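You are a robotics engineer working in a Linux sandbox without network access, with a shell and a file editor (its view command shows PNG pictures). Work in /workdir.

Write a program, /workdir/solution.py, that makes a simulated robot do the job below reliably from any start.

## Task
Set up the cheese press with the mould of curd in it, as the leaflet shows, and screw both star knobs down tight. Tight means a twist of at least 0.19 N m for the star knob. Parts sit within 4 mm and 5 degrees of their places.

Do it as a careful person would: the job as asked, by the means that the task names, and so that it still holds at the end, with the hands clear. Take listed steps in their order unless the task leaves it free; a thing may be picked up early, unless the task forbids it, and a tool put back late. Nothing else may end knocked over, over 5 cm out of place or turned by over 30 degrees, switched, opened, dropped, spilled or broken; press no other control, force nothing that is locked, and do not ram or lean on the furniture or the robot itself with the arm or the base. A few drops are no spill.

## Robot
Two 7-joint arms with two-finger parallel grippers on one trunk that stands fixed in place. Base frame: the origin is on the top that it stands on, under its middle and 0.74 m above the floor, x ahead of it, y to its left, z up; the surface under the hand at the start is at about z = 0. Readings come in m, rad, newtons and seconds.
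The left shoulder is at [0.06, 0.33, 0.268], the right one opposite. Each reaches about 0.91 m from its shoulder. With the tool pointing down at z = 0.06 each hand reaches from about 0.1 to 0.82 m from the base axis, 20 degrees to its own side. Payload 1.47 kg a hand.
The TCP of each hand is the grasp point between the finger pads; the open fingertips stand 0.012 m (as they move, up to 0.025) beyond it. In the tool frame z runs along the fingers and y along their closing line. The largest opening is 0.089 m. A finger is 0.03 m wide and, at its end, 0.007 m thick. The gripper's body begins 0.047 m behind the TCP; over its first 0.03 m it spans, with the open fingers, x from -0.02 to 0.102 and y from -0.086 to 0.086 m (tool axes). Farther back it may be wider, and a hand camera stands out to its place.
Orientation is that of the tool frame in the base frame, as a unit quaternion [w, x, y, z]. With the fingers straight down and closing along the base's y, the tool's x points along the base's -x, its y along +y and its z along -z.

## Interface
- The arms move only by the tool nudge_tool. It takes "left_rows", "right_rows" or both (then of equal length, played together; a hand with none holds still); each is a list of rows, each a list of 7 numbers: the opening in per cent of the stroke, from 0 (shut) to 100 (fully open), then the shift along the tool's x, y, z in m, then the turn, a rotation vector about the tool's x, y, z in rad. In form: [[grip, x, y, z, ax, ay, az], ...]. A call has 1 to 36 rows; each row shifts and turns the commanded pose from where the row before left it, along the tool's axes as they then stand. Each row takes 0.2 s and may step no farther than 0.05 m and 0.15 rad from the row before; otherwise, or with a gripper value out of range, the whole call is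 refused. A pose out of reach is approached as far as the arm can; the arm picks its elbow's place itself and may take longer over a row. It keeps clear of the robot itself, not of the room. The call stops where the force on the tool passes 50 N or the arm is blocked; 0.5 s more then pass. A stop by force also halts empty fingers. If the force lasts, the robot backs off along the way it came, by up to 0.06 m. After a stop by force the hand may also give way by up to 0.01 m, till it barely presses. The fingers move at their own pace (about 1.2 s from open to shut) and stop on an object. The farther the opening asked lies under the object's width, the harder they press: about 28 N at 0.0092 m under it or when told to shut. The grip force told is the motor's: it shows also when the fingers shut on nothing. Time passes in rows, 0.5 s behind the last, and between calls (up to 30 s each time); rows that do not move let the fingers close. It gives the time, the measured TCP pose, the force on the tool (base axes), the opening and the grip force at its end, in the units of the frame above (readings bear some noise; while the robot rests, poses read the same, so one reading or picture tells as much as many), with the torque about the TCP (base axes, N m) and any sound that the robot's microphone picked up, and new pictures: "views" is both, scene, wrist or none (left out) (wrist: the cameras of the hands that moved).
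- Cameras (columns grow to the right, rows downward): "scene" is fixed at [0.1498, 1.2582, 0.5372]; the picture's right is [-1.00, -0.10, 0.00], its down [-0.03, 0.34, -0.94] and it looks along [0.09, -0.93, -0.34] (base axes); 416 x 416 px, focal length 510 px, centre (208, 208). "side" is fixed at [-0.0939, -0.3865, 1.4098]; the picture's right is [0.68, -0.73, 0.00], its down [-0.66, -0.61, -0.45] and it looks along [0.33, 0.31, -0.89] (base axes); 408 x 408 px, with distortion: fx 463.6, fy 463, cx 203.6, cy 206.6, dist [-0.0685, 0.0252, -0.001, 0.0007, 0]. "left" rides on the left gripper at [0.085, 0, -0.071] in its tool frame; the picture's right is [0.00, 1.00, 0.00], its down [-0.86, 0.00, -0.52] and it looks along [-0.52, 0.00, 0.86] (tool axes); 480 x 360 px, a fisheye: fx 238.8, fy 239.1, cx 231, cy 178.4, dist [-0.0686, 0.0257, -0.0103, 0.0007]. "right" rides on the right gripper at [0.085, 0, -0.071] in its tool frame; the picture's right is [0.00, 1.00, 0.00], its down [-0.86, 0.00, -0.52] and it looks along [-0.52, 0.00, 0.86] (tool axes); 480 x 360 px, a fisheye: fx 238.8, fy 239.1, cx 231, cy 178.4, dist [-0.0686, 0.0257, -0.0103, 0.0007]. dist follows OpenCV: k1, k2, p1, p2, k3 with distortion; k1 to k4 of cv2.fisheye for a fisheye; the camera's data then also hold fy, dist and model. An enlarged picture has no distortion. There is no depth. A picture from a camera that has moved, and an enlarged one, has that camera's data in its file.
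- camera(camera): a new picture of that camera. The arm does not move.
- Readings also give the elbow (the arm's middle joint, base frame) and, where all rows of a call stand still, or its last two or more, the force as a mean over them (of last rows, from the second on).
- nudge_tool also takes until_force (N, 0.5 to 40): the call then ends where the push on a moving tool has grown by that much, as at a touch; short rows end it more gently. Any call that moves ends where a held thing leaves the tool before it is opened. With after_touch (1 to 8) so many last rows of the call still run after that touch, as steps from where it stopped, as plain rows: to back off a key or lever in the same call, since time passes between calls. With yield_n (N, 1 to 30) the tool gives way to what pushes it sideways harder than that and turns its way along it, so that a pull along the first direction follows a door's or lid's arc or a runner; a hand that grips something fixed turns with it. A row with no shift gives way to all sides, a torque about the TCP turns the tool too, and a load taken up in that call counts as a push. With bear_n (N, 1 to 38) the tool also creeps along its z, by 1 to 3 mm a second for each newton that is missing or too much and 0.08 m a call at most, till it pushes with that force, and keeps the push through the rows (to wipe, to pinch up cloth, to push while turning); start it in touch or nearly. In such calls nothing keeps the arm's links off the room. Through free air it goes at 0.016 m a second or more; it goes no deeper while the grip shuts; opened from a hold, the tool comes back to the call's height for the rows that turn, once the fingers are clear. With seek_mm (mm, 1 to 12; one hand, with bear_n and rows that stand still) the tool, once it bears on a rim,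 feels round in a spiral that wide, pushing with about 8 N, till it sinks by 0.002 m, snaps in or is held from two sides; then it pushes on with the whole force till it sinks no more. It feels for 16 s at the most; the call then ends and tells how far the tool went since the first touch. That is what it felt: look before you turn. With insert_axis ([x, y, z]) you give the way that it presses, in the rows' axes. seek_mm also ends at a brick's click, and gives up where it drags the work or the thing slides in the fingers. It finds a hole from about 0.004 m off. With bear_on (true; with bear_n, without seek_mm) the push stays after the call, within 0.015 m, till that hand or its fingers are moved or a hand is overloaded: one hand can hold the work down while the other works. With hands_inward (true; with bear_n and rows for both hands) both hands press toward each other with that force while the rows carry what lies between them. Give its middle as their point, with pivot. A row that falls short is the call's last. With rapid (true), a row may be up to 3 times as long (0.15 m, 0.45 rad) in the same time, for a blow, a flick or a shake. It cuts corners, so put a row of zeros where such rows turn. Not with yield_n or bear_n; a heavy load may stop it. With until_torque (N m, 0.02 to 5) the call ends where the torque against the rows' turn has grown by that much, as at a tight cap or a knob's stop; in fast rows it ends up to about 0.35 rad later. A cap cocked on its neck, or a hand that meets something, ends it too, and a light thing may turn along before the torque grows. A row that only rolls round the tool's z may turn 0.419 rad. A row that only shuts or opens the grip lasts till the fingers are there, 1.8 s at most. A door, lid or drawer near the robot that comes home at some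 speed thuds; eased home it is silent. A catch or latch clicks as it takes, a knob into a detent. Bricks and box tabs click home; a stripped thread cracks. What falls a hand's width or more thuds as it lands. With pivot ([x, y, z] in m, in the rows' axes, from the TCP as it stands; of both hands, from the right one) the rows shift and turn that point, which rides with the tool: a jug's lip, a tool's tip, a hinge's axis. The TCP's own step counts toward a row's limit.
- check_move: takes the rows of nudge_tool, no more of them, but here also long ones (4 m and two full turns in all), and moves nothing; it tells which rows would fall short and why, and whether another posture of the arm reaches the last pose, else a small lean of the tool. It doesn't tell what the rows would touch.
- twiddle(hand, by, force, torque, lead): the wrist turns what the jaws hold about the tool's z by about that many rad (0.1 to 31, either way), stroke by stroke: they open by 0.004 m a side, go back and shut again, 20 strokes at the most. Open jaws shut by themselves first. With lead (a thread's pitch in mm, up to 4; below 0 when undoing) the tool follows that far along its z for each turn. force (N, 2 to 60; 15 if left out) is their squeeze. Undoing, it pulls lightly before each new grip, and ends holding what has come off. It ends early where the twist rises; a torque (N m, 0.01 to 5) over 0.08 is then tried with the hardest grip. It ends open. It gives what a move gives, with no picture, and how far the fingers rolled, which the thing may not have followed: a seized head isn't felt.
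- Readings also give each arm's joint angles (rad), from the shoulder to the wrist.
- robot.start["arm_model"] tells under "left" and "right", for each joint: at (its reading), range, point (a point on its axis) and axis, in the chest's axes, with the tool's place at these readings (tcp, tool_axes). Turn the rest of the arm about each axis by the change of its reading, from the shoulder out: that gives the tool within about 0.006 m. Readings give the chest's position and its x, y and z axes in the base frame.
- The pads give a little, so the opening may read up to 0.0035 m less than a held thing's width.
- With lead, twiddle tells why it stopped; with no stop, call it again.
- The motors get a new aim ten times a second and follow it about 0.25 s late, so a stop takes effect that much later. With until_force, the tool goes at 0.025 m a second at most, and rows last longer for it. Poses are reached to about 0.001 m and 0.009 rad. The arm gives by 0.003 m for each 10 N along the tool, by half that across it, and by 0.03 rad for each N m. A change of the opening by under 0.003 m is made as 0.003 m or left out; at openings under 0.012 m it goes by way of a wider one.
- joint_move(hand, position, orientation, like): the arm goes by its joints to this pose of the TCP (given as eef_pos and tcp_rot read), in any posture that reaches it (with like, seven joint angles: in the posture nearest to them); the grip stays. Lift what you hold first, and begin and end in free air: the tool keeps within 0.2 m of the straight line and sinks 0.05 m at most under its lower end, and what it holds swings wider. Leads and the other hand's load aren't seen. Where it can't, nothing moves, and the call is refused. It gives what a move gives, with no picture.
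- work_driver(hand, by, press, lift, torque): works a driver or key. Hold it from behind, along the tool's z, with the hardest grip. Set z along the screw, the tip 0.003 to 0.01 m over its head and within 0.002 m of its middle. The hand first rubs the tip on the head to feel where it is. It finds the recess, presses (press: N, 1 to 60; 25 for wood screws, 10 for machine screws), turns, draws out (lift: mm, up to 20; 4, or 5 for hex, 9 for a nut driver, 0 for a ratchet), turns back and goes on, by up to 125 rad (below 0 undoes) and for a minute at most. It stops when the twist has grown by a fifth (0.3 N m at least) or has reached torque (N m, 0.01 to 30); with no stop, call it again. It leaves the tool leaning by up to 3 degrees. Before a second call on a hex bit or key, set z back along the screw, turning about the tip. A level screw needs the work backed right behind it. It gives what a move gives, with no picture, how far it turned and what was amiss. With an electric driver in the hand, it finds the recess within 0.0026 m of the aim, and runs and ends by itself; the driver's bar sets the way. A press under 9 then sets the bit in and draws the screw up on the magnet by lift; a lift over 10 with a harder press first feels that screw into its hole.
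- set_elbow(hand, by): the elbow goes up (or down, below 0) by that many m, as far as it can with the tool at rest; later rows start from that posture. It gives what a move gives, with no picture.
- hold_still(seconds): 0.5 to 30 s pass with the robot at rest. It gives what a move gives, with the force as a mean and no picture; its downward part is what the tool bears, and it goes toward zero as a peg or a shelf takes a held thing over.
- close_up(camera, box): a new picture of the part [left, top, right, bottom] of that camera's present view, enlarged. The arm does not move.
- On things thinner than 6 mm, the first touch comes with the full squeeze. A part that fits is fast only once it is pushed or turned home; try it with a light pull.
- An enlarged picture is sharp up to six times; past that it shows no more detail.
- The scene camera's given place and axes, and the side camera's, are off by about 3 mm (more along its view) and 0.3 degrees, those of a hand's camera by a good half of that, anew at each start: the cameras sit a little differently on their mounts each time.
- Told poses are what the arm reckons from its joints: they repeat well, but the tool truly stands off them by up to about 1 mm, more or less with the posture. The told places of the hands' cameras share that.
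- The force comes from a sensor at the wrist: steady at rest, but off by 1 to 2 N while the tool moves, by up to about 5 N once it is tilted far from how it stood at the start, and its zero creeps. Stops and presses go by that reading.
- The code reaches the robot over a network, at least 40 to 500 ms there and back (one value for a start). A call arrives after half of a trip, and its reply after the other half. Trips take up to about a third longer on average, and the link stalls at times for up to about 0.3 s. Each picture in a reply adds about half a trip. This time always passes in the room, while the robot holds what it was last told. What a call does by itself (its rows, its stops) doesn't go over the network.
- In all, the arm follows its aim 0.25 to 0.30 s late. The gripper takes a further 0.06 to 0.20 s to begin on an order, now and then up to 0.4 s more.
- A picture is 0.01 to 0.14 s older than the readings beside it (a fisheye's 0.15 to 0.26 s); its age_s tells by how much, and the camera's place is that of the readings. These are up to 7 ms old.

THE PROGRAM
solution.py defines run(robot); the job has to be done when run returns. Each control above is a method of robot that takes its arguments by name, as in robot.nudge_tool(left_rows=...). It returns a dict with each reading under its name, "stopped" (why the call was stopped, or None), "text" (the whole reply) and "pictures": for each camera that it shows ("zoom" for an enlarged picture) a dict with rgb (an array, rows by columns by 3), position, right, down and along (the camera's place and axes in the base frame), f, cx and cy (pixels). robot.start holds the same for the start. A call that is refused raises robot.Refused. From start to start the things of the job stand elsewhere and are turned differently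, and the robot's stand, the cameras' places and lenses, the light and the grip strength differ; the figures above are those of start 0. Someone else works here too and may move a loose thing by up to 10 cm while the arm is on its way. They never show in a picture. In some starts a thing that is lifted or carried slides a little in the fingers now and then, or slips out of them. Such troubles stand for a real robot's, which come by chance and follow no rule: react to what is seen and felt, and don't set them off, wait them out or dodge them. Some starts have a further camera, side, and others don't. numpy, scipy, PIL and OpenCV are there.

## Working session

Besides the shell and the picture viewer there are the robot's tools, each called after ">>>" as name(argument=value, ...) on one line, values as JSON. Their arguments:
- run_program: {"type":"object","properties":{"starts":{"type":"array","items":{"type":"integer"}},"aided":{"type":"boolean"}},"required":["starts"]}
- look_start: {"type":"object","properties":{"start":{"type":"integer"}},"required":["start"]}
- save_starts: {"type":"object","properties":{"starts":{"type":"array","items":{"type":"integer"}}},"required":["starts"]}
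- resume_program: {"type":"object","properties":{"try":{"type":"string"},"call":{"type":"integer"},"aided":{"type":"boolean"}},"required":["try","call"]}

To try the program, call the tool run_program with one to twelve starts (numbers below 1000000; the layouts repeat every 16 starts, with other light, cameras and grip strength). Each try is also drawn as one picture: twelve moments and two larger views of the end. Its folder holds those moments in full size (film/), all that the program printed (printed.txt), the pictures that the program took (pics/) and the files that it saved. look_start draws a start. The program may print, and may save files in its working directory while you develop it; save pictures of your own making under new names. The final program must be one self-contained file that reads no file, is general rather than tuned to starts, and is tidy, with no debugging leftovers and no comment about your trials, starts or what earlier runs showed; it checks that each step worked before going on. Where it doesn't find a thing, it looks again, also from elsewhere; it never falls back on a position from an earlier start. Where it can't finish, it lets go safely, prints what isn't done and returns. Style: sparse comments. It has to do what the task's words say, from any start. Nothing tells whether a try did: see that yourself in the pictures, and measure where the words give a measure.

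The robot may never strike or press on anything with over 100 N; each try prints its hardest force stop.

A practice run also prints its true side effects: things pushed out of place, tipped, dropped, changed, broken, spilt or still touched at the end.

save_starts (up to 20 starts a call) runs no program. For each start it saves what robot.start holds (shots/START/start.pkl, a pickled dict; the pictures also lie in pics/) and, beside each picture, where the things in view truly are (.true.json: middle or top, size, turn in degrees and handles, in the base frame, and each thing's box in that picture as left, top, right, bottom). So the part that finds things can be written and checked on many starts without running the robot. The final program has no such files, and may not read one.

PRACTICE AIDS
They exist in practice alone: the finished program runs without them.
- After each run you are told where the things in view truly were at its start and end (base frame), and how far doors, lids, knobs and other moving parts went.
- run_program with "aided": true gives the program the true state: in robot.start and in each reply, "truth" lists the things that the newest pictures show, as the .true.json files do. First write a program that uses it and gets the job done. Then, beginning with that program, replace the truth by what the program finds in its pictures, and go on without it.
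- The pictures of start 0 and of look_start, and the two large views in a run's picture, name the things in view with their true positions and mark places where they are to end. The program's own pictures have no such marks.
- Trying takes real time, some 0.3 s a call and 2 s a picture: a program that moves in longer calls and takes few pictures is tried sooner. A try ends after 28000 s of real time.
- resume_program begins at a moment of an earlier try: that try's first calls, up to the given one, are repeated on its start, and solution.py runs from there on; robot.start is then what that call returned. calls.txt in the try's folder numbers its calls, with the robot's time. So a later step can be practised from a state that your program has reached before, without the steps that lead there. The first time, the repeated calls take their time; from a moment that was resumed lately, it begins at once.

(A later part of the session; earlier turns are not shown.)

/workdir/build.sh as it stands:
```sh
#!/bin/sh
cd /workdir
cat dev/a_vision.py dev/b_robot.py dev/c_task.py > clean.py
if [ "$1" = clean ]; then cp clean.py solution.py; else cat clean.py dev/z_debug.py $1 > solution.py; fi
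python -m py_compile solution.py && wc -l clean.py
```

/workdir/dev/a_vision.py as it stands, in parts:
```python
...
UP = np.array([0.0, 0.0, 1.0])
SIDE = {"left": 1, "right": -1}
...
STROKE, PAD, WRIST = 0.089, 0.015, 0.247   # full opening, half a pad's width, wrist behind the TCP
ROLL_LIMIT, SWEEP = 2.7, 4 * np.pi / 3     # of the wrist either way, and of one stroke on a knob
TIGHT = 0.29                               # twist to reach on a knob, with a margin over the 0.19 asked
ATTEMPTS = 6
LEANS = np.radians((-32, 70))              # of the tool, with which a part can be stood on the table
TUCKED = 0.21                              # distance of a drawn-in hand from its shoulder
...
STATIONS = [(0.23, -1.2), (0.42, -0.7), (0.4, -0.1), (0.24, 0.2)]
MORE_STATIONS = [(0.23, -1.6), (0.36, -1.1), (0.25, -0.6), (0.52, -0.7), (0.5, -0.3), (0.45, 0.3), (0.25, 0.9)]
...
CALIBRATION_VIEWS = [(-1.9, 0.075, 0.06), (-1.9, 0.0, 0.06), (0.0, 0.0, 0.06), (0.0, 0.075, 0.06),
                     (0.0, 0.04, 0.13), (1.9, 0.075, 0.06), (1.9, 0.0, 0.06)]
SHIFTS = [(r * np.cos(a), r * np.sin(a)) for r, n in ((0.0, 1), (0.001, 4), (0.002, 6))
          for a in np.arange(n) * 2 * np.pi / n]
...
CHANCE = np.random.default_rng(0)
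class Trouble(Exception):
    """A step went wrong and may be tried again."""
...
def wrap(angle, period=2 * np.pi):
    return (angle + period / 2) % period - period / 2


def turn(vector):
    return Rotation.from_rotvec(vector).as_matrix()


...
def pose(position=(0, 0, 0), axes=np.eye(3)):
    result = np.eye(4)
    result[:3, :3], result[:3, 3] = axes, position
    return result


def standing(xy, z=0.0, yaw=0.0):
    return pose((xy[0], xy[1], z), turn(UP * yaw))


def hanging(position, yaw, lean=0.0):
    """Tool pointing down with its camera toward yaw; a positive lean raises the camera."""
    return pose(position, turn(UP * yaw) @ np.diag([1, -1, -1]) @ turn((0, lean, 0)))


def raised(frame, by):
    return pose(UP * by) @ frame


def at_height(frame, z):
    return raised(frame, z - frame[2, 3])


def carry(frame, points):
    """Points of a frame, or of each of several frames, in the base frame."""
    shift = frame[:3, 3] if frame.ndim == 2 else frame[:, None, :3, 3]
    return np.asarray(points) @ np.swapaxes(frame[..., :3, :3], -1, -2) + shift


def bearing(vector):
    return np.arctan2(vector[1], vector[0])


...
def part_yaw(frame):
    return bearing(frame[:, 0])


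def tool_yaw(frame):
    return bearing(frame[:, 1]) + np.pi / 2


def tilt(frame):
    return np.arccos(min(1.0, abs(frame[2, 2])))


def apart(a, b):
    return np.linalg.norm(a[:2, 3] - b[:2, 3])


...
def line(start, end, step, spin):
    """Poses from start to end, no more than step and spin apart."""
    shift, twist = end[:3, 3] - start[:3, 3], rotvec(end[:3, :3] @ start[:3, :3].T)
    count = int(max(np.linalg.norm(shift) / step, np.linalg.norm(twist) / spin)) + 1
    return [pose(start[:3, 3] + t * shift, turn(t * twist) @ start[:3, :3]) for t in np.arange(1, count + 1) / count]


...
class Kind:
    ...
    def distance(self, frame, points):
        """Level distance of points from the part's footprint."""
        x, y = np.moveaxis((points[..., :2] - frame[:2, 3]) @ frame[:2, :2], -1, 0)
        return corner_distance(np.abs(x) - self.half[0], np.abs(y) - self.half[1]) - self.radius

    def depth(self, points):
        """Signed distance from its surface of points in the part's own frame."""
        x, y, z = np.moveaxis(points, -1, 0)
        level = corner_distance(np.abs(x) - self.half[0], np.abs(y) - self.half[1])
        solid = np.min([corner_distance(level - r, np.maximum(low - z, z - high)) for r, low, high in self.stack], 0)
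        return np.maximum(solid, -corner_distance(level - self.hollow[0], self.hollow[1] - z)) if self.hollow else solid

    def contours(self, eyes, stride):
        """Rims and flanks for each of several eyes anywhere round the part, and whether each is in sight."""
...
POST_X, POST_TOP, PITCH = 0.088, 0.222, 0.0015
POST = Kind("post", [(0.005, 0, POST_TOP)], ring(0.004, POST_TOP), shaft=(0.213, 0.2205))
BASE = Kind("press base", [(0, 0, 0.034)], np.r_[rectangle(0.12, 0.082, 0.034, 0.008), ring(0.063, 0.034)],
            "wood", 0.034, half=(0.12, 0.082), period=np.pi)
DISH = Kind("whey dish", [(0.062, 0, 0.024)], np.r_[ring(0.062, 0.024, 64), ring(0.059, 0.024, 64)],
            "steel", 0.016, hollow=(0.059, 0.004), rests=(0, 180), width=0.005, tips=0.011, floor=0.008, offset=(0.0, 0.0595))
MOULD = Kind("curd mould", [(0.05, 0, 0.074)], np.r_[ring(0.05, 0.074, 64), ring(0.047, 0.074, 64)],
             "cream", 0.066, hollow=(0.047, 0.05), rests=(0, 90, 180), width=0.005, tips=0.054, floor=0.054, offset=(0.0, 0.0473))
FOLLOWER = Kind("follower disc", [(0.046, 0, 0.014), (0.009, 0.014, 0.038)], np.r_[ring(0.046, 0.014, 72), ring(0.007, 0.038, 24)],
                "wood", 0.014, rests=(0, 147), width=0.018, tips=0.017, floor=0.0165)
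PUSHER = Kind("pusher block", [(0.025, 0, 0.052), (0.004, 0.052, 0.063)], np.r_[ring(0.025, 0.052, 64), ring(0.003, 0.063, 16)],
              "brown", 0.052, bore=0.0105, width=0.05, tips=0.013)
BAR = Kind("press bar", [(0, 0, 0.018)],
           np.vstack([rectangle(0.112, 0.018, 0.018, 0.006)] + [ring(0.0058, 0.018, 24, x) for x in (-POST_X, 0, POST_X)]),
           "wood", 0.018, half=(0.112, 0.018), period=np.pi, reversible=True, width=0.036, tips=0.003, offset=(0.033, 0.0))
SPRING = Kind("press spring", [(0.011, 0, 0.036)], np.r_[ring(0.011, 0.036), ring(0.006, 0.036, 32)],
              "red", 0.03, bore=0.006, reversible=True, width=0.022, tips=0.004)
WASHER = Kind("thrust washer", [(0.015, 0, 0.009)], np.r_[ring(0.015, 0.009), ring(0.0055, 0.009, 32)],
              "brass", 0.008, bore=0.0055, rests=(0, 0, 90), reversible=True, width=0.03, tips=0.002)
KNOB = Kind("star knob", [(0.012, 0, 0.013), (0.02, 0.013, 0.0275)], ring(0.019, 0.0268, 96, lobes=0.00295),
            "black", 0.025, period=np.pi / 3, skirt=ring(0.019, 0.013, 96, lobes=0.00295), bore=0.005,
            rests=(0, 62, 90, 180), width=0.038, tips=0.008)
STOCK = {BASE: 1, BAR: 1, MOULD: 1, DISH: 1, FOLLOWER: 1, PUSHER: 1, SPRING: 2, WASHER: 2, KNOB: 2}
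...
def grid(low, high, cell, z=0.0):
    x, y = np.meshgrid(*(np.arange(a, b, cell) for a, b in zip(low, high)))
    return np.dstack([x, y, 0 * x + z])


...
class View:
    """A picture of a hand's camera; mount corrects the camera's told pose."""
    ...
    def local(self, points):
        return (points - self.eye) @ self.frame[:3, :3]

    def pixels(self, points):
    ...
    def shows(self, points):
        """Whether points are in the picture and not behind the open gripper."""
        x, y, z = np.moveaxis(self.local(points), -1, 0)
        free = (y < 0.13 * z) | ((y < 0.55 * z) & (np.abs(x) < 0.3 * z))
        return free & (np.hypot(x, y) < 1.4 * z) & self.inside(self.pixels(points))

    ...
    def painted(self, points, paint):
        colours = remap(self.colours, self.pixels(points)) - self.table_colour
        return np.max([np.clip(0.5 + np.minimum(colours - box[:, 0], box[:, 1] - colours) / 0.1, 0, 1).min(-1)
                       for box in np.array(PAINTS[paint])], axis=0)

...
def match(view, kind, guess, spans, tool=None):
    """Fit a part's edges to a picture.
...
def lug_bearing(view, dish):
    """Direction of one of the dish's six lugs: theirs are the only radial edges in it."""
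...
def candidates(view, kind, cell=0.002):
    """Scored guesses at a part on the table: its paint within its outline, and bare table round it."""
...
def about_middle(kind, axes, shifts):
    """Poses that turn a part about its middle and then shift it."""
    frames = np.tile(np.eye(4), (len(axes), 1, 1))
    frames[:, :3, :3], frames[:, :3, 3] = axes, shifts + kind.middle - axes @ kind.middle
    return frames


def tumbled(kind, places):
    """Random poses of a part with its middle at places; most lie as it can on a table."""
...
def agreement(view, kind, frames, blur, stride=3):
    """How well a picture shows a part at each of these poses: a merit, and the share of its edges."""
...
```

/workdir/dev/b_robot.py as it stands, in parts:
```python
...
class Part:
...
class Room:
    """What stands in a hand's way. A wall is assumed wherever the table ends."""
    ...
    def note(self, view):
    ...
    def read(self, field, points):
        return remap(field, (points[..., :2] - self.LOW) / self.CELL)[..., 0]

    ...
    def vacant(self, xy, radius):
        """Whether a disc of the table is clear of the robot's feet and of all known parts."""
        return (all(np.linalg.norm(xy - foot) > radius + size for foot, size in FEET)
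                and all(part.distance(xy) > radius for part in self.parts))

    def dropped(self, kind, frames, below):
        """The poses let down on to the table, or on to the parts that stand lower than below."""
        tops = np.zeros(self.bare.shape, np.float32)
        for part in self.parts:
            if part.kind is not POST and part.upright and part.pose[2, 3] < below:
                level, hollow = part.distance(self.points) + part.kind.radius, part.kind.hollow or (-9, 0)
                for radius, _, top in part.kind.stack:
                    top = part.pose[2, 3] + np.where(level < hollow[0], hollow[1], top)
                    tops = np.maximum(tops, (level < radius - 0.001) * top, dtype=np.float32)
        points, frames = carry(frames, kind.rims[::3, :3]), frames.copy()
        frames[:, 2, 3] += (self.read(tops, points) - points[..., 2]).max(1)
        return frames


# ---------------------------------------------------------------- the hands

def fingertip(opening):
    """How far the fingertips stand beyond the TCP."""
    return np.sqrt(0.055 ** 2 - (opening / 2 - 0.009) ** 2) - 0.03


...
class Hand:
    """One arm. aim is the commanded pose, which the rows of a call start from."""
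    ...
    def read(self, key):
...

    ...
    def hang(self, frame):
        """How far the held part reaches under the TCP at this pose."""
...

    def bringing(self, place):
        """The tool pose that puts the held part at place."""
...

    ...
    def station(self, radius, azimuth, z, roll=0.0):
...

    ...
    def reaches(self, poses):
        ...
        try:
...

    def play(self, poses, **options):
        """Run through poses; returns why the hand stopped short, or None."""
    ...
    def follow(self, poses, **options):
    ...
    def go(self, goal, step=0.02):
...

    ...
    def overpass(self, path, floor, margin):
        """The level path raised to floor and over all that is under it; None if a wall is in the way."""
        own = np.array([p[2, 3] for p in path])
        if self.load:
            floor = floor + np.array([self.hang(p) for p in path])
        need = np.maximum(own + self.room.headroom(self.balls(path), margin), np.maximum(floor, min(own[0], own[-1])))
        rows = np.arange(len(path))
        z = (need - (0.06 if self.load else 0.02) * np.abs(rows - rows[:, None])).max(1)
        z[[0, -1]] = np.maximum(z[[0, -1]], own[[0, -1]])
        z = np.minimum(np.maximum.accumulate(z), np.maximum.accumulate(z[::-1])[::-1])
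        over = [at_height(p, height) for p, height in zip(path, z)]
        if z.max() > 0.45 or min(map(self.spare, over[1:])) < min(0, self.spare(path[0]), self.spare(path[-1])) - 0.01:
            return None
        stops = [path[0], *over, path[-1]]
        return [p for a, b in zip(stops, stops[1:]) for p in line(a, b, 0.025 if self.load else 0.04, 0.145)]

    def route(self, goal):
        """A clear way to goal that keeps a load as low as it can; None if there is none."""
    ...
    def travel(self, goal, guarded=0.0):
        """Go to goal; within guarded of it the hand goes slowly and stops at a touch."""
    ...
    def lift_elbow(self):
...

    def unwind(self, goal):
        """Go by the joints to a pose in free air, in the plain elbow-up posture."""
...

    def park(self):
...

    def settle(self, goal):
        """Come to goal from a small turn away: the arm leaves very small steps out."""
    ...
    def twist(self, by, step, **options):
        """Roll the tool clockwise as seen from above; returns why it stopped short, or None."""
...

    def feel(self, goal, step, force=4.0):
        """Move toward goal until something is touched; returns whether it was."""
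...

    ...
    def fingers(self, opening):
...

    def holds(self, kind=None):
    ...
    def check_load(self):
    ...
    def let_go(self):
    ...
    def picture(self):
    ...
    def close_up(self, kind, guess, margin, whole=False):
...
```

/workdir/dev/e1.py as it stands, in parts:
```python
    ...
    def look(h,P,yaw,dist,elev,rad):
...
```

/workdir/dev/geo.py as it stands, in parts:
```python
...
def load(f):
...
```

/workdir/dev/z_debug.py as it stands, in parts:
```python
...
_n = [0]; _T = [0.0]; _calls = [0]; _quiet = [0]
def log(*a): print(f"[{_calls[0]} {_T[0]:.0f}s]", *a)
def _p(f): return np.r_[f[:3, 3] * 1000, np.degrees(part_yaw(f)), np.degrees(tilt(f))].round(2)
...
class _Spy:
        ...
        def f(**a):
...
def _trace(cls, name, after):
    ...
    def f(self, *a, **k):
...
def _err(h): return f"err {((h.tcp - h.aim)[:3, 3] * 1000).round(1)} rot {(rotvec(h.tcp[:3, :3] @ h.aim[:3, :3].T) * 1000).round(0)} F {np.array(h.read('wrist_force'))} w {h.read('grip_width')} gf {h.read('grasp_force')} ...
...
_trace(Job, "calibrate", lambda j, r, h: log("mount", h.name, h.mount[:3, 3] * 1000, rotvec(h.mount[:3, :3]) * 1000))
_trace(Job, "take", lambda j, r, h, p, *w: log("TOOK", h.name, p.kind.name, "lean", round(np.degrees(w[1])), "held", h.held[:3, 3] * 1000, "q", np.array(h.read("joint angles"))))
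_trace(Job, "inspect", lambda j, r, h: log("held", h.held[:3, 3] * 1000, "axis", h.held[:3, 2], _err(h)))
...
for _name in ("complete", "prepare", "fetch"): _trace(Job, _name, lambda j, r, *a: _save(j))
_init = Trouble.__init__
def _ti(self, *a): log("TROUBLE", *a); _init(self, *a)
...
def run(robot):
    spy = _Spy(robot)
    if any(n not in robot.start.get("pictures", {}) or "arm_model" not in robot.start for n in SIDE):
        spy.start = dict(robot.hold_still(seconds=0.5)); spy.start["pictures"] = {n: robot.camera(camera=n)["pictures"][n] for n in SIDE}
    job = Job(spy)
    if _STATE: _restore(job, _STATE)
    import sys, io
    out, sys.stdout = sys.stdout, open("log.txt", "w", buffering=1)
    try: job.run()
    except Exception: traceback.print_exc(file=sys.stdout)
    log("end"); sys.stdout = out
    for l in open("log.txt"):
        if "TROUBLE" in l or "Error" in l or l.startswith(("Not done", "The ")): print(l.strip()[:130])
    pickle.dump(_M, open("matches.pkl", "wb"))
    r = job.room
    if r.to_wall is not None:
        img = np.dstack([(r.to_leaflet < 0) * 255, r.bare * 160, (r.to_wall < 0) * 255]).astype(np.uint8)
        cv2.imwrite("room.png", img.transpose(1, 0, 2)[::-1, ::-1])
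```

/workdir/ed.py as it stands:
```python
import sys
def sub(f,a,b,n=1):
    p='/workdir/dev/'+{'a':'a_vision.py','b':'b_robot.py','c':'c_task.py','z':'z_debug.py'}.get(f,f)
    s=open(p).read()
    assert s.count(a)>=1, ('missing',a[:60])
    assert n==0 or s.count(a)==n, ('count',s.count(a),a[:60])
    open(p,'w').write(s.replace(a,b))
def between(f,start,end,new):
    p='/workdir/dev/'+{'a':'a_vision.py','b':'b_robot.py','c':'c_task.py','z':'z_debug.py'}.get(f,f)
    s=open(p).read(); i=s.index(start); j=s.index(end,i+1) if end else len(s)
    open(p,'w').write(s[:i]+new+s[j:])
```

```bash
cd /workdir && python - <<'EOF'
from ed import *
sub('b','''        rows = np.arange(len(path))
        z = (need - (0.06 if self.load else 0.02) * np.abs(rows - rows[:, None])).max(1)
        z[[0, -1]] = np.maximum(z[[0, -1]], own[[0, -1]])
''','''        need[[0, -1]] = np.maximum(need, own)[[0, -1]]
        rows = np.arange(len(path))
        z = (need - (0.06 if self.load else 0.02) * np.abs(rows - rows[:, None])).max(1)
''')
EOF
cat > dev/c_task.py <<'EOF'


# ---------------------------------------------------------------- the job

@dataclass(eq=False)
class Seat:
    """A part's place: its foot at height z, on the part of the seat named by on."""
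    kind: Kind
    on: "Seat"
    z: float
    post: int = None       # the post that it goes over, if on just one
    part: Part = None
    done: bool = False

    @property
    def mouth(self):
        """Height at which the part's foot first meets the press."""
        return POST_TOP if self.post is not None or self.kind is BAR else self.on.z + self.on.kind.height

    def place(self, base):
        return base @ pose((0 if self.post is None else (2 * self.post - 1) * POST_X, 0, self.z))


def grip(kind, yaw, lean=0.0, side=1):
    """Tool pose in a part's frame; the lowest corner of a leaning pad stays above its foot."""
    slope = abs(np.sin(lean))
    corner = max(kind.floor, kind.tips - PAD * slope)
    edge = min(PAD, (kind.tips + 0.002 - corner) / (slope + 1e-9))
    crossing = hanging(UP * (corner + edge * slope), yaw) @ pose((kind.offset[0], side * kind.offset[1], 0))
    return crossing @ pose(axes=turn((0, lean, 0))) @ pose((np.sign(lean) * (PAD - edge), 0, -fingertip(kind.width)))


def grips(part):
    """All ways to take a part, each with a cost for the work that it leaves."""
    kind = part.kind
    yaws = np.arange(0, 2 * np.pi - 0.01, kind.period or (np.pi / 3 if kind is DISH else np.pi / 12))
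    leans = np.radians((0, -10, -20, -30, -38) + (() if part.upright else (10, 20, 30, 38)))
    ways = [(10 * (lean != 0) + 8 * abs(lean), grip(kind, yaw, lean, side))
            for yaw in yaws for lean in leans for side in ((1, -1) if kind.offset[1] else (1,))]
    if not part.upright and kind in (PUSHER, SPRING, WASHER, KNOB):
        for lean in np.radians(np.arange(-170, 190, 15)):
            left = abs(wrap(lean - upright_lean(lean)))
            ways += [(18 + 8 * left - 300 * depth,
                      hanging(UP * kind.waist, yaw, lean) @ pose((0, 0, depth - fingertip(kind.width))))
                     for yaw in np.arange(12) * np.pi / 6 for depth in (0.004, 0.008, 0.012)]
    return ways


def upright_lean(lean):
    """The lean nearest to the given one at which the gripper stays off the table."""
    return np.clip(wrap(lean - LEANS.mean()) + LEANS.mean(), *LEANS)


def wide(kind):
    """Opening with which a part is approached."""
    return kind.width + (0.012 if kind is DISH else 0.018)


def backed(frame, by):
    return frame @ pose((0, 0, -by))


def hover(grasp):
    """The pose on the way to a grasp at which the fingers are still clear of all loose parts."""
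    return backed(grasp, np.clip(0.12 - grasp[2, 3], 0.05, 0.1))


class Job:
    def __init__(self, robot):
        self.robot, self.room = robot, Room()
        self.hands = [Hand(robot, name, self.room) for name in SIDE]
        self.base, self.posts = None, []
        self.last_seen = np.zeros(3)
        dish = Seat(DISH, Seat(BASE, None, 0.0), 0.03)
        mould = Seat(MOULD, dish, 0.034)
        follower = Seat(FOLLOWER, mould, 0.084)
        pusher = Seat(PUSHER, follower, 0.098)
        bar = Seat(BAR, pusher, 0.15)
        springs = [Seat(SPRING, bar, 0.168, post) for post in (0, 1)]
        washers = [Seat(WASHER, spring, 0.204, spring.post) for spring in springs]
        knobs = [Seat(KNOB, washer, 0.213, washer.post) for washer in washers]
        self.seats = [dish, mould, follower, pusher, bar, *springs, *washers, *knobs]

    def use(self, hand):
        for other in self.hands:
            if other is not hand:
                other.park()
        return hand

    # -- finding things

    def missing(self):
        return [kind for kind, count in STOCK.items() if sum(p.kind is kind for p in self.room.parts) < count]

    def scan(self, hand, least=0.5):
        """Look for missing parts that stand on the table, from where the hand is."""
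        view, guesses = hand.picture(), []
        for score, kind, guess in [c for kind in self.missing() for c in candidates(view, kind)]:
            if score > least and np.linalg.norm(guess[:2, 3] - view.eye[:2]) < 0.4 and self.room.vacant(guess[:2, 3], 0):
                guess, share = match(view, kind, guess, (0.02, 0.02, 0, 0, 0, min(0.1, kind.period)))
                guesses.append((score * share, kind, guess))
        for merit, kind, guess in sorted(guesses, key=lambda g: -g[0]):
            if merit > 0.6 * least and kind in self.missing() and self.room.vacant(guess[:2, 3], 0.008):
                found, share, close = hand.sight(kind, guess, 0.012, np.pi / 6 if kind is KNOB else 0.05)
                if share > 0.65 and close.shows(carry(found, UP * kind.height)):
                    if kind is DISH:
                        found = standing(found[:2, 3], 0, lug_bearing(close, found))
                    self.room.parts.append(Part(kind, found))
                    if kind is BASE:
                        self.base, self.room.parts[-1].placed = self.room.parts[-1], True
                        self.posts = [Part(POST, found @ pose((x, 0, 0)), True) for x in (-POST_X, POST_X)]
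                        self.room.parts += self.posts
        self.room.note(view)

    def tour(self, stations, first):
        """Bring each hand in turn to each of the stations that it can reach, and yield it there."""
        for hand in sorted(self.hands, key=lambda hand: hand is not first):
            for radius, azimuth in stations:
                self.use(hand).opening = STROKE
                poses = hand.route(hand.station(radius, SIDE[hand.name] * azimuth, 0.34))
                if poses:
                    hand.follow(poses)
                    yield hand

    def survey(self):
        for hand in self.hands:
            self.room.note(hand.view(hand.lens))
            hand.go(at_height(hand.aim, max(0.38, hand.aim[2, 3])), 0.04)
        for hand in self.hands:
            hand.unwind(hand.station(TUCKED, hand.azimuth(hand.aim), 0.38))
            self.room.note(hand.picture())
        for hand in self.tour(STATIONS, self.hands[1]):
            self.scan(hand)
        for hand in self.tour(MORE_STATIONS, self.hands[0]) if self.missing() else ():
            self.scan(hand, 0.35)
            if not self.missing():
                break
        if self.missing():
            raise Trouble("not found: " + ", ".join(kind.name for kind in self.missing()))

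    def look_at(self, point, hands, unlike=None):
        """Bring one of the hands to where it sees point, from another side than the eye unlike; returns it."""
        looks = []
        for hand in hands:
            for yaw in np.arange(12) * np.pi / 6:
                for back in (-0.05, 0.02, 0.09):
                    goal = hanging((*point[:2], 0.3), yaw) @ pose((back, 0, 0))
                    eye = (goal @ hand.camera)[:3, 3]
                    if hand.spare(goal) > 0.02 and View(hand.lens, goal @ hand.camera, hand.mount).shows(point):
                        sight = np.linspace(point, eye, 60)[4:]
                        hidden = sum((p.kind.depth(carry(np.linalg.inv(p.pose), sight)) < 0.004).any() for p in self.room.parts)
                        baseline = 0 if unlike is None else min(0.2, np.linalg.norm(eye - unlike))
                        looks.append((self.room.crowding(hand.balls([goal], STROKE)) + 3 * hidden - 30 * baseline
                                      + 4 * apart(goal, hand.aim) + 0.3 * abs(hand.roll(goal)), hand, goal))
        for _, hand, goal in sorted(looks, key=lambda look: look[0])[:5]:
            self.use(hand).opening = STROKE
            poses = hand.route(goal)
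            if poses:
                hand.follow(poses)
                return hand
        return None

    def strew(self, kind, places):
        """Poses in which a part may have come to rest at these places."""
        return np.concatenate([self.room.dropped(kind, tumbled(kind, some), below)
                               for some, below in ((places, 0.14), (places[::5], 9))])

    def probe(self, hand, seat):
        """Look for the seat's part in any pose, from where the hand is and then from another side."""
        kind, view = seat.kind, hand.picture()
        xy = view.eye + CHANCE.uniform(-0.35, 0.35, (150000, 3))
        middles = self.room.dropped(POINT, about_middle(POINT, np.tile(np.eye(3), (len(xy), 1, 1)), xy), 0.14)[:, :3, 3]
        middles[:, 2] += min(kind.waist, 0.025)
        odds = view.shows(middles) * (1.001 - view.painted(middles, "table")) * (0.1 + view.painted(middles, kind.paint))
        odds *= np.exp(-np.linalg.norm((middles - self.last_seen)[:, :2], axis=1) / 0.2) * (self.room.read(self.room.to_wall, middles) > -0.02)
        on_post = [raised(seat.place(self.base.pose), rise) for rise in np.arange(0, seat.mouth - seat.z + 0.001, 0.002)]
        seeds = np.concatenate([self.strew(kind, CHANCE.choice(middles, 16000, p=odds / odds.sum())), on_post])
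        coarse = min(kind.extent, 0.04) / 5
        leads = []
        for frame in breed([view], kind, seeds, coarse, coarse / 3)[0]:
            middle = carry(frame, kind.middle)
            known = [carry(p.pose, kind.middle) for p in self.room.parts if p.kind is kind]
            rays = [(point - view.eye) / np.linalg.norm(point - view.eye) for point in [middle, *known, *(l[1] for l in leads)]]
            if len(leads) < 3 and all(np.linalg.norm(ray - rays[0]) > 2.5 * min(kind.extent, 0.03) for ray in rays[1:]):
                close = hand.close_up(kind, frame, 0.015, True)
                seeds = np.concatenate([self.strew(kind, middle + CHANCE.normal(0, coarse, (4000, 3))), [frame]])
                frames, merits = breed([close], kind, seeds, coarse, coarse / 5, 12)
                leads.append((merits[0], middle, close, frames))
        for merit, _, close, frames in sorted(leads, key=lambda lead: -lead[0])[:2]:
            middle = carry(frames[0], kind.middle)
            if merit > 0.15 and self.look_at(middle, [hand], close.eye):
                views = [close, hand.close_up(kind, frames[0], 0.025, True)]
                ray = (middle - close.eye) * np.linspace(-0.1, 0.1, 21)[:, None]
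                seeds = [pose(shift) @ frame for frame in frames for shift in ray]
                seeds = np.concatenate([self.strew(kind, middle + CHANCE.normal(0, coarse, (4000, 3))), seeds])
                frames, merits = breed(views, kind, seeds, coarse, 0.0005, 12)
                shares = [agreement(view, kind, frames[:1], 0, 1)[1][0] for view in views]
                if min(shares) > 0.4 and merits[0] > 0.25:
                    return frames[0]
        return None

    def hunt(self, seat):
        """Find a part that has been dropped or moved, however it lies."""
        def hands():
            yield self.look_at(self.last_seen, self.hands)
            yield self.look_at(carry(self.base.pose, UP * 0.1), self.hands)
            yield from self.tour(STATIONS + MORE_STATIONS, min(self.hands, key=lambda hand: apart(hand.aim, self.base.pose)))

        kind = seat.kind
        found = next((f for f in (self.probe(hand, seat) for hand in hands() if hand) if f is not None), None)
        if found is None:
            raise Trouble(f"the {kind.name} is nowhere to be seen")
        if kind.reversible and found[2, 2] < 0:
            found = found @ about_middle(kind, turn([(np.pi, 0, 0)]), 0)[0]
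        if found[2, 2] > np.cos(0.1):
            found = standing(carry(found, kind.middle), carry(found, kind.middle)[2] - kind.height / 2, part_yaw(found))
        elif not kind.period:
            found = found @ standing((0, 0), 0, bearing(-found[2]))
        for below in (0.14, 9):
            rest = self.room.dropped(kind, found[None], below)[0]
            found = rest if abs(rest[2, 3] - found[2, 3]) < 0.004 else found
        part, place = Part(kind, found), seat.place(self.base.pose)
        self.room.parts.append(part)
        if kind is not KNOB and part.upright and apart(found, place) < 0.004 and abs(found[2, 3] - seat.z) < 0.004:
            part.pose, part.placed, seat.part, seat.done = at_height(found, seat.z), True, part, True

    def calibrate(self, hand):
        """Find how the camera sits on the hand and where the press stands, from several views of a post's end."""
        post = min(self.posts, key=lambda p: hand.radius(p.pose))
        self.use(hand).opening = 0.03
        rays, eyes, guess = [], [], post.pose
        for roll, back, height in CALIBRATION_VIEWS:
            goal = hanging(carry(post.pose, UP * (POST_TOP + height)), hand.azimuth(post.pose) + roll) @ pose((-back, 0, 0))
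            poses = hand.route(goal) if hand.spare(goal) > 0 else None
            if poses:
                hand.follow(poses + [goal])
                found, share, view = hand.sight(POST, guess, 0.01)
                if share > 0.45:
                    guess = found
                    rays.append(view.local(carry(found, UP * POST_TOP)))
                    eyes.append(view.told)
        if len(rays) < 4:
            raise Trouble("the post is not seen from enough sides")

        def misses(x):
            mount, top = pose(x[:3], turn(x[3:6])), (*x[6:], POST_TOP)
            seen = np.array([carry(np.linalg.inv(eye @ mount), top) for eye in eyes])
            off = seen[:, :2] - np.array(rays)[:, :2] * (seen[:, 2] / np.array(rays)[:, 2])[:, None]
            return np.r_[off.ravel() / 0.00015, x[:3] / 0.003, x[3:6] / 0.006]

        x = least_squares(misses, np.r_[np.zeros(6), guess[:2, 3]], loss="soft_l1", x_scale=0.001).x
        hand.mount, shift = pose(x[:3], turn(x[3:6])), pose((*x[6:] - post.pose[:2, 3], 0))
        for part in (self.base, *self.posts):
            part.pose = shift @ part.pose
        hand.base = self.base.pose

    # -- taking

    def grasps(self, hand, part):
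        """Ways for a hand to take a part, as (cost, grip), the best first."""
        ways = []
        for work, way in grips(part):
            grasp = part.pose @ way
            spare = min(hand.spare(grasp), hand.spare(hover(grasp))) if grasp[2, 2] < -0.3 else -1
            if spare > 0:
                balls = hand.balls([backed(grasp, d) for d in (0, 0.02, 0.04, 0.07, 0.12)], wide(part.kind) + 0.004)
                crowding = self.room.crowding(balls, [part])
                if crowding < 50:
                    ways.append((work + crowding + 30 * max(0, 0.06 - spare) + 0.1 * abs(hand.roll(grasp)), way))
        return sorted(ways, key=lambda way: way[0])

    def reach_for(self, hand, part, ways):
        """Bring a hand over a part in the first of these ways that it can; returns that way, or None."""
        self.use(hand).opening = wide(part.kind)
        hand.lift_elbow()
        for _, way in ways[:8]:
            grasp = part.pose @ way
            poses = hand.route(hover(grasp))
            if poses and hand.reaches(poses + [grasp]):
                hand.follow(poses)
                return way
        return None

    def take(self, hand, part, way):
        kind = part.kind
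        self.last_seen = part.pose[:3, 3]
        self.room.parts.remove(part)
        if part.upright:
            found, share, view = hand.sight(kind, part.pose, 0.012, np.pi / 6 if kind is KNOB else 0.06)
            if share < 0.6:
                raise Trouble(f"the {kind.name} has moved")
            part.pose = found
            if kind is DISH:
                part.pose = found @ standing((0, 0), 0, wrap(lug_bearing(view, found) - part_yaw(found), np.pi / 3))
        grasp = part.pose @ way
        hand.settle(backed(grasp, 0.008 + (kind.height - kind.tips if part.upright else min(kind.extent, 0.03))))
        if hand.feel(grasp, 0.004):
            raise Trouble(f"the fingers meet something at the {kind.name}")

        hand.fingers(0 if kind.width < 0.012 else kind.width - 0.012)
        hand.load, hand.held = kind, np.linalg.inv(hand.tcp) @ part.pose
        hand.held[1, 3] = np.linalg.inv(way)[1, 3]
        hand.check_load()
        hand.go(raised(hand.aim, 0.015), 0.003)
        hand.check_load()

    def set_down(self, hand, taker):
        """Stand the held part, as upright as can be, on a free spot from which taker can lift it straight."""
        kind, start = hand.load, hand.aim @ hand.held

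        def standing_at(xy, yaw):
            goal = hanging((0, 0, 0), yaw, upright_lean(np.arctan2(hand.held[0, 2], -hand.held[2, 2])))
            return pose((*xy - carry(goal @ hand.held, kind.middle)[:2], hand.hang(goal))) @ goal

        spots = []
        for xy in grid((0.15, -0.6), (0.6, 0.6), 0.03)[..., :2].reshape(-1, 2):
            spot = standing(xy)
            if 0.26 < taker.radius(spot) < 0.52 and self.room.vacant(xy, kind.extent + 0.035):
                for roll in (hand.roll(hand.aim), 0, -1.2, 1.2):
                    goal = standing_at(xy, hand.azimuth(spot) + roll)
                    if min(hand.spare(goal), hand.spare(hover(goal))) > 0.04:
                        detour = 3 * apart(spot, start) + 0.3 * abs(roll - hand.roll(hand.aim)) + 2 * abs(roll) * (tilt(goal) > 0.7)
                        spots.append((self.room.crowding(hand.balls([goal, hover(goal)])) + detour, xy, tool_yaw(goal)))
        for _, xy, yaw in sorted(spots, key=lambda s: s[0])[:12]:
            goal = standing_at(xy, yaw)
            poses = hand.route(raised(goal, 0.04))
            if poses and hand.reaches(poses + [goal, hover(goal)]):
                break
        else:
            raise Trouble(f"there is no room to set the {kind.name} down")
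        hand.follow(poses)
        if (goal @ hand.held)[2, 2] > 0.8:
            self.inspect(hand)
        goal = standing_at(xy, yaw)
        hand.settle(raised(goal, 0.008))
        hand.feel(raised(goal, -0.006), 0.001, 3.0)
        left = hand.tcp @ hand.held
        hand.let_go()
        self.last_seen = left[:3, 3]
        hand.go(backed(hand.aim, 0.06), 0.008)
        if left[2, 2] > 0.9:
            self.room.parts.append(Part(kind, standing(xy, 0, part_yaw(left))))

    def fetch(self, seat):
        """Returns a hand that holds the seat's part upright and can bring it there; None if it is there already."""
        place = seat.place(self.base.pose)
        able = [hand for hand in self.hands if hand.radius(place) < 0.6]

        def cost(plan):
            hand, part, ways = plan
            return (ways[0][0] + 12 * (hand not in able) + 20 * (hand.radius(part.pose) > 0.62)
                    + 3 * hand.radius(place) + 3 * hand.radius(part.pose))

        for _ in range(5):
            while seat.kind in self.missing():
                self.hunt(seat)
            if seat.done:
                return None
            plans = [(hand, part, self.grasps(hand, part)) for hand in self.hands
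                     for part in self.room.parts if part.kind is seat.kind and not part.placed]
            for hand, part, ways in sorted((plan for plan in plans if plan[2]), key=cost):
                if hand.base is None:
                    self.calibrate(hand)
                way = self.reach_for(hand, part, ways)
                if way is not None:
                    break
            else:
                raise Trouble(f"the {seat.kind.name} is out of reach")
            self.take(hand, part, way)
            if way[2, 2] < -0.9999 and (part.upright or seat.kind in (DISH, MOULD, FOLLOWER, BAR)) and hand in able:
                return hand
            self.set_down(hand, hand if hand in able else able[0])
        raise Trouble(f"the {seat.kind.name} cannot be taken upright")

    # -- placing

    def inspect(self, hand):
        """Measure how the part lies in the fingers: it may have slid or swung between the pads."""
        hand.check_load()
        kind = hand.load
        view = hand.close_up(kind, raised(hand.tcp @ hand.held, -0.004), 0.01)
        tool = view.told @ np.linalg.inv(hand.camera)
        sag, spin = 0.03 * bool(kind.offset[1]), 0.015 * any(kind.half)
        found, share = match(view, kind, tool @ hand.held, (0.001, 0.001, 0.001, sag, 0.02, spin), tool)
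        for drop in (0.0, 0.008, 0.016, 0.024):
            guess = raised(tool @ hand.held, -drop)
            slid, better = match(view, kind, guess, (0.005, 0.001, 0.005, sag, 0.15, spin), tool)
            if better > share + 0.08:
                found, share = slid, better
        if share > 0.35:
            hand.held = np.linalg.inv(tool) @ found
        return share > 0.35

    def approach(self, hand, seat):
        """Choose the held part's turn, bring it near the press, and return its pose in place."""
        kind, place = seat.kind, seat.place(hand.base)
        posts = self.posts if kind is BAR else [] if seat.post is None else [self.posts[seat.post]]
        axes = hand.held[:3, :3].T
        turned = -wrap(tool_yaw(pose(axes=axes)))

        def target(yaw):
            return standing(place[:2, 3], seat.z, yaw + turned)

        def vantages(yaw):
            if not posts:
                return [hand.bringing(at_height(target(yaw), seat.mouth + 0.02))]
            aside = pose((-0.06, 0.055 * (kind is BAR), 0))
            return [hanging((*post.pose[:2, 3], POST_TOP + 0.028 + hand.held[2, 3]), yaw) @ aside for post in posts]

        def cost(yaw):
            goal, looks = hand.bringing(target(yaw)), vantages(yaw)
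            spare = min(hand.spare(p) for p in [goal, at_height(goal, looks[0][2, 3]), *looks])
            stack = [p for p in self.room.parts if p.placed and (p.kind is not POST or p in posts)]
            crowding = self.room.crowding(hand.balls([goal, raised(goal, 0.04), raised(goal, 0.08), *looks]), stack)
            start = 2.4 if kind is KNOB else 0
            return (crowding + 100 * (spare < 0) + 30 * max(0, 0.06 - spare) + 0.3 * abs(hand.roll(goal) - start)
                    - 10 * self.base.distance(looks[0][:3, 3]))

        yaw = min(part_yaw(place) + np.arange(0, 2 * np.pi - 0.01, np.pi if any(kind.offset) else np.pi / 12), key=cost)
        for vantage, post in zip(vantages(yaw), posts or [None]):
            hand.travel(vantage, 0 if post else 0.1)
            if post:
                found, share, _ = hand.sight(POST, post.pose, 0.006)
                if share < 0.5:
                    raise Trouble("the post is not seen in its place")
                post.pose = found
        if not self.inspect(hand):
            raise Trouble(f"the {kind.name} is not seen in the fingers")
        place = target(yaw)
        if posts:
            across = bearing(posts[-1].pose[:, 3] - posts[0].pose[:, 3])
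            swing = wrap(across - part_yaw(place), np.pi) if kind is BAR else 0
            place = standing(np.mean([post.pose[:2, 3] for post in posts], 0), seat.z, part_yaw(place) + swing)
        return place

    def insert(self, hand, seat, place):
        """Lower the held part into its place; where it catches on a rim, lift it and try beside that spot."""
        hand.go(at_height(hand.bringing(place), hand.aim[2, 3]))
        hand.settle(hand.bringing(at_height(place, seat.mouth + 0.003)))
        aim, rim = place, np.inf
        while True:
            if hand.feel(hand.bringing(raised(aim, -0.001)), 0.001) and hand.foot > seat.z + 0.002:
                self.inspect(hand)
            foot = hand.foot
            if foot < seat.z + 0.002:
                return aim
            if foot < rim - 0.003:
                rim, others = foot, [pose((*shift, 0)) @ aim for shift in SHIFTS]
            if not others:
                raise Trouble(f"the {seat.kind.name} does not go into its place")
            hand.go(raised(hand.aim, 0.005), 0.003)
            aim = others.pop(0)
            hand.go(hand.bringing(at_height(aim, foot + 0.002)))

    def fit(self, hand, seat):
        kind = seat.kind
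        place = (self.start_thread if kind is KNOB else self.insert)(hand, seat, self.approach(hand, seat))
        part, self.last_seen = Part(kind, place, True), place[:3, 3]
        hand.let_go()
        if kind is not KNOB:
            hand.go(backed(hand.aim, 0.07), 0.008)
            found, share, _ = hand.sight(kind, place, 0.006, 0.03)
            if share < 0.5 or apart(found, place) > 0.004:
                raise Trouble(f"the {kind.name} is not seen in its place")
        self.room.parts.append(part)
        seat.part, seat.done = part, kind is not KNOB

    # -- screwing

    def start_thread(self, hand, seat, place):
        """Set the knob on its post, turn it on, and try with a light pull that the thread has taken."""
        hand.go(at_height(hand.bringing(place), hand.aim[2, 3]))
        for shift in SHIFTS[:5]:
            aim = pose((*shift, 0)) @ place
            hand.settle(hand.bringing(at_height(aim, POST_TOP + 0.003)))
            if not hand.feel(hand.bringing(at_height(aim, POST_TOP - 0.004)), 0.001, 3.0):
                raise Trouble("the knob does not meet its post")
            hand.held = np.linalg.inv(hand.tcp) @ at_height(hand.tcp @ hand.held, POST_TOP)
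            start = hand.roll(hand.aim)
            hand.twist(min(5.0, start + 2.5), 0.14, bear_n=3, until_torque=0.15)
            threaded = hand.tcp
            if hand.feel(raised(hand.aim, 0.005), 0.0007, 3.0):
                hand.play([threaded] * 2)
                return standing(place[:2, 3], (threaded @ hand.held)[2, 3], part_yaw(threaded @ hand.held))
            hand.go(raised(hand.aim, 0.01))
            hand.twist(hand.roll(hand.aim) - start, 0.3)
            self.inspect(hand)
        raise Trouble("the knob's thread does not take")

    def over(self, hand, knob):
        """The grasp of a threaded knob from which a stroke begins."""
        grasps = [knob.pose @ grip(KNOB, yaw) for yaw in np.arange(6) * KNOB.period]
        return min(grasps, key=lambda grasp: abs(hand.roll(grasp) - SWEEP / 2))

    def return_to(self, knob):
        """Bring a hand's open fingers round a threaded knob; returns that hand."""
        hand = self.use(min(self.hands, key=lambda hand: hand.radius(knob.pose) + (hand.base is None)))
        hand.opening = wide(KNOB)
        hand.travel(raised(self.over(hand, knob), 0.06))
        found, share, _ = hand.sight(KNOB, knob.pose, 0.004, np.pi / 6)
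        if share < 0.4:
            raise Trouble("the knob is not seen on its post")
        knob.pose = standing(knob.pose[:2, 3], knob.pose[2, 3], part_yaw(found))
        hand.settle(raised(self.over(hand, knob), 0.03))
        if hand.feel(self.over(hand, knob), 0.004):
            raise Trouble("the fingers meet something at the knob")
        return hand

    def tighten(self, hand, zero):
        """Turn on in small steps, reading the twist at rest; returns whether the knob is tight."""
        for _ in range(16):
            hand.twist(0.035, 0.04)
            if hand.read("torque")[2] - zero > TIGHT:
                return True
        return False

    def screw(self, hand, seat):
        """Turn a threaded knob down, stroke by stroke, till it is tight."""
        knob = seat.part
        for _ in range(14):
            hand.opening = wide(KNOB)
            hand.play([hand.aim])
            hand.twist(hand.roll(hand.aim) - hand.roll(self.over(hand, knob)), 0.41)
            hand.go(raised(self.over(hand, knob), -PITCH / 3))
            zero, start = hand.read("torque")[2], hand.roll(hand.tcp)
            hand.fingers(KNOB.width - 0.012)
            if not hand.holds(KNOB):
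                raise Trouble("the knob is not properly in the fingers")
            seat.done = bool(hand.twist(SWEEP, 0.3, until_torque=0.12)) and self.tighten(hand, zero)
            turned = start - hand.roll(hand.tcp)
            knob.pose = knob.pose @ standing((0, 0), -PITCH * turned / (2 * np.pi), -turned)
            if seat.done:
                hand.fingers(wide(KNOB))
                hand.go(backed(hand.aim, 0.07), 0.008)
                return
        raise Trouble("the knob does not come tight")

    # -- the whole

    def recover(self):
        """Empty the hands and lift them clear."""
        for hand in self.hands:
            hand.play([hand.aim])
            if hand.load and not hand.holds():
                self.last_seen = at_height(hand.aim @ hand.held, 0.02)[:3, 3]
                hand.let_go()
            elif not hand.load and hand.read("grasp_force") > 5:
                hand.fingers(hand.read("grip_width") + 0.012)
            over_press = self.base and self.base.distance(hand.aim[:3, 3]) < 0.03
            rise = (0.24 if over_press else 0.06) - hand.aim[2, 3] + (hand.hang(hand.aim) if hand.load else 0.03)
            if rise > 0:
                hand.play(line(hand.aim, raised(hand.aim, rise), 0.004, 0.1), until_force=15)
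            if hand.load:
                hand.check_load()
                self.set_down(hand, hand)

    def persist(self, step, *arguments):
        """Try a step; after each mishap tidy up and try it again."""
        for attempt in range(ATTEMPTS):
            try:
                if attempt:
                    self.recover()
                return step(*arguments)
            except (Trouble, self.robot.Refused) as trouble:
                print("Mishap:", trouble)
        raise Trouble("too many mishaps")

    def complete(self, seat):
        hand = None if seat.part else self.fetch(seat)
        if hand:
            self.fit(hand, seat)
        if not seat.done:
            self.screw(hand or self.return_to(seat.part), seat)

    def withdraw(self):
        self.recover()
        for hand in self.hands:
            hand.park()

    def run(self):
        try:
            self.persist(self.survey)
            for seat in self.seats:
                self.persist(self.complete, seat)
            print("The press is set up and both knobs are tight.")
        except Trouble:
            print("Not done:", ", ".join(seat.kind.name for seat in self.seats if not seat.done))
        try:
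            self.persist(self.withdraw)
        except Trouble:
            print("The hands could not be drawn in.")


def run(robot):
    Job(robot).run()
EOF
python - <<'EOF'
from ed import *
sub('c','''        xy = view.eye + CHANCE.uniform(-0.35, 0.35, (150000, 3))
        middles = self.room.dropped(POINT, about_middle(POINT, np.tile(np.eye(3), (len(xy), 1, 1)), xy), 0.14)[:, :3, 3]
        middles[:, 2] += min(kind.waist, 0.025)
''','''        middles = view.eye + CHANCE.uniform(-0.35, 0.35, (150000, 3))
        middles[:, 2] = self.room.read(self.room.tops(0.14), middles) + min(kind.waist, 0.025)
''')
between('b','    def dropped(self, kind, frames, below):','\n\n# ---------------------------------------------------------------- the hands','''    def tops(self, below):
        """Height map of the parts that stand lower than below."""
        tops = np.zeros(self.bare.shape)
        for part in self.parts:
            if part.kind is not POST and part.upright and part.pose[2, 3] < below:
                level, hollow = part.distance(self.points) + part.kind.radius, part.kind.hollow or (-9, 0)
                for radius, _, top in part.kind.stack:
                    top = part.pose[2, 3] + np.where(level < hollow[0], hollow[1], top)
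                    tops = np.maximum(tops, (level < radius - 0.001) * top)
        return tops.astype(np.float32)

    def dropped(self, kind, frames, below):
        """The poses let down till the part lies on the table or on something."""
        points, frames = carry(frames, kind.rims[::3, :3]), frames.copy()
        frames[:, 2, 3] += (self.read(self.tops(below), points) - points[..., 2]).max(1)
        return frames
''')
sub('c','''        axes = hand.held[:3, :3].T
        turned = -wrap(tool_yaw(pose(axes=axes)))
''','''        turned = -tool_yaw(np.linalg.inv(hand.held))
''')
# debug
between('z','_trace(Job, "take"','_init = Trouble','''_trace(Job, "take", lambda j, r, h, p, w: log("TOOK", h.name, p.kind.name, "lean", round(np.degrees(np.arctan2(h.held[0, 2], -h.held[2, 2]))), "held", h.held[:3, 3] * 1000, "q", np.array(h.read("joint angles"))))
_trace(Job, "inspect", lambda j, r, h: log("held", r, h.held[:3, 3] * 1000, "axis", h.held[:3, 2], _err(h)))
_trace(Job, "fit", lambda j, r, h, s: log("=== FITTED", s.kind.name, _p(s.part.pose), "rel base", (np.linalg.inv(j.base.pose) @ s.part.pose)[:3, 3] * 1000))
_trace(Job, "tighten", lambda j, r, h, z: log("TIGHT", r, h.read("torque"), z))
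_trace(Job, "hunt", lambda j, r, s: log("HUNTED", s.kind.name, _p(j.room.parts[-1].pose), "axis", j.room.parts[-1].pose[:3, 2], "seated", s.done))
_trace(Job, "set_down", lambda j, r, h, t: log("SET DOWN", _p(h.tcp), np.array(h.read("joint angles"))))
_trace(Hand, "route", lambda h, r, g: log("route", h.name, h.load and h.load.name, "to", _p(g), r and (len(r), [int(p[2, 3] * 1000) for p in r[::max(1, len(r) // 8)]])) if h.load or not r else None)
def _draw(view, kind, f, text, colour=(0, 255, 0)):
    img = np.ascontiguousarray(view.picture["rgb"]).copy()
    for g in f:
        e, s = kind.contours(carry(np.linalg.inv(g), view.eye[None]), 1)
        for u in view.pixels(carry(g, e[0][s[0], :3])):
            if np.abs(u).max() < 2000: cv2.circle(img, (int(u[0] * 16), int(u[1] * 16)), 10, colour, -1, cv2.LINE_AA, 4)
    cv2.putText(img, text, (4, 20), 0, 0.55, (255, 255, 0), 2)
    return img[..., ::-1]
_breed = breed
_B = []
def breed(views, kind, *a, **k):
    t = time.time(); f, m = _breed(views, kind, *a, **k); _n[0] += 1
    sh = [round(float(agreement(v, kind, f[:1], 0, 1)[1][0]), 2) for v in views]
    cv2.imwrite(f"ov_{_n[0]:03d}.jpg", np.hstack([cv2.resize(_draw(v, kind, f[:1], f"{_n[0]} c{_calls[0]} {m[0]:.2f} {sh}"), None, fx=360 / v.rgb.shape[0], fy=360 / v.rgb.shape[0]) for v in views]))
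    log("breed", _n[0], kind.name, len(views), m[:4].round(2), sh, _p(f[0]), "axis", f[0][:3, 2].round(2), f"{time.time() - t:.1f}s")
    _B.append(dict(n=_n[0], kind=kind.name, views=[(v.picture, v.told, v.frame) for v in views], found=f[0]))
    return f, m
_STATE = None
def _state(j):
    P = j.room.parts
    return dict(call=_calls[0], bare=np.packbits(j.room.bare), parts=[(p.kind.name, p.pose, p.placed) for p in P], seats=[P.index(s.part) if s.part in P else None for s in j.seats], last_seen=j.last_seen,
              posts=[P.index(p) for p in [j.base, *j.posts]], hands=[dict(mount=h.mount, camera=h.camera, base=h.base, aim=h.aim, opening=h.opening, held=h.held, load=h.load and h.load.name) for h in j.hands])
def _save(j): pickle.dump(_state(j), open(f"state_{_calls[0]}.pkl", "wb"))
def _restore(j, st):
    K = {k.name: k for k in [*STOCK, POST]}; _calls[0] = st["call"] + 3
    j.room.bare = np.unpackbits(st["bare"])[:j.room.bare.size].reshape(j.room.bare.shape) > 0
    P = j.room.parts = [Part(K[n], p, pl) for n, p, pl in st["parts"]]
    for s, i in zip(j.seats, st["seats"]): s.part = None if i is None else P[i]; s.done = i is not None
    j.base, *j.posts = [P[i] for i in st["posts"]]; j.last_seen = st["last_seen"]
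    for h, d in zip(j.hands, st["hands"]): h.__dict__.update(d); h.load = d["load"] and K[d["load"]]
    j.room.note(j.hands[0].view(j.hands[0].lens)); j.survey = lambda: None
for _name in ("complete", "survey", "fetch", "recover", "hunt"): _trace(Job, _name, lambda j, r, *a: _save(j))
''')
sub('z','''    pickle.dump(_M, open("matches.pkl", "wb"))''','''    pickle.dump(_M, open("matches.pkl", "wb")); pickle.dump(_B, open("breeds.pkl", "wb"))''')
sub('z','''if "TROUBLE" in l or "Error" in l or''','''if "TROUBLE" in l or "Error" in l or "HUNTED" in l or''')
EOF
./build.sh && python -c "import solution"; ls runs/026_start101/pics | wc -l; ls runs/026_start101/*.pkl
```

```text
1468 clean.py
376
runs/026_start101/matches.pkl
runs/026_start101/state_125.pkl
runs/026_start101/state_50.pkl
runs/026_start101/state_82.pkl
runs/026_start101/state_92.pkl
```

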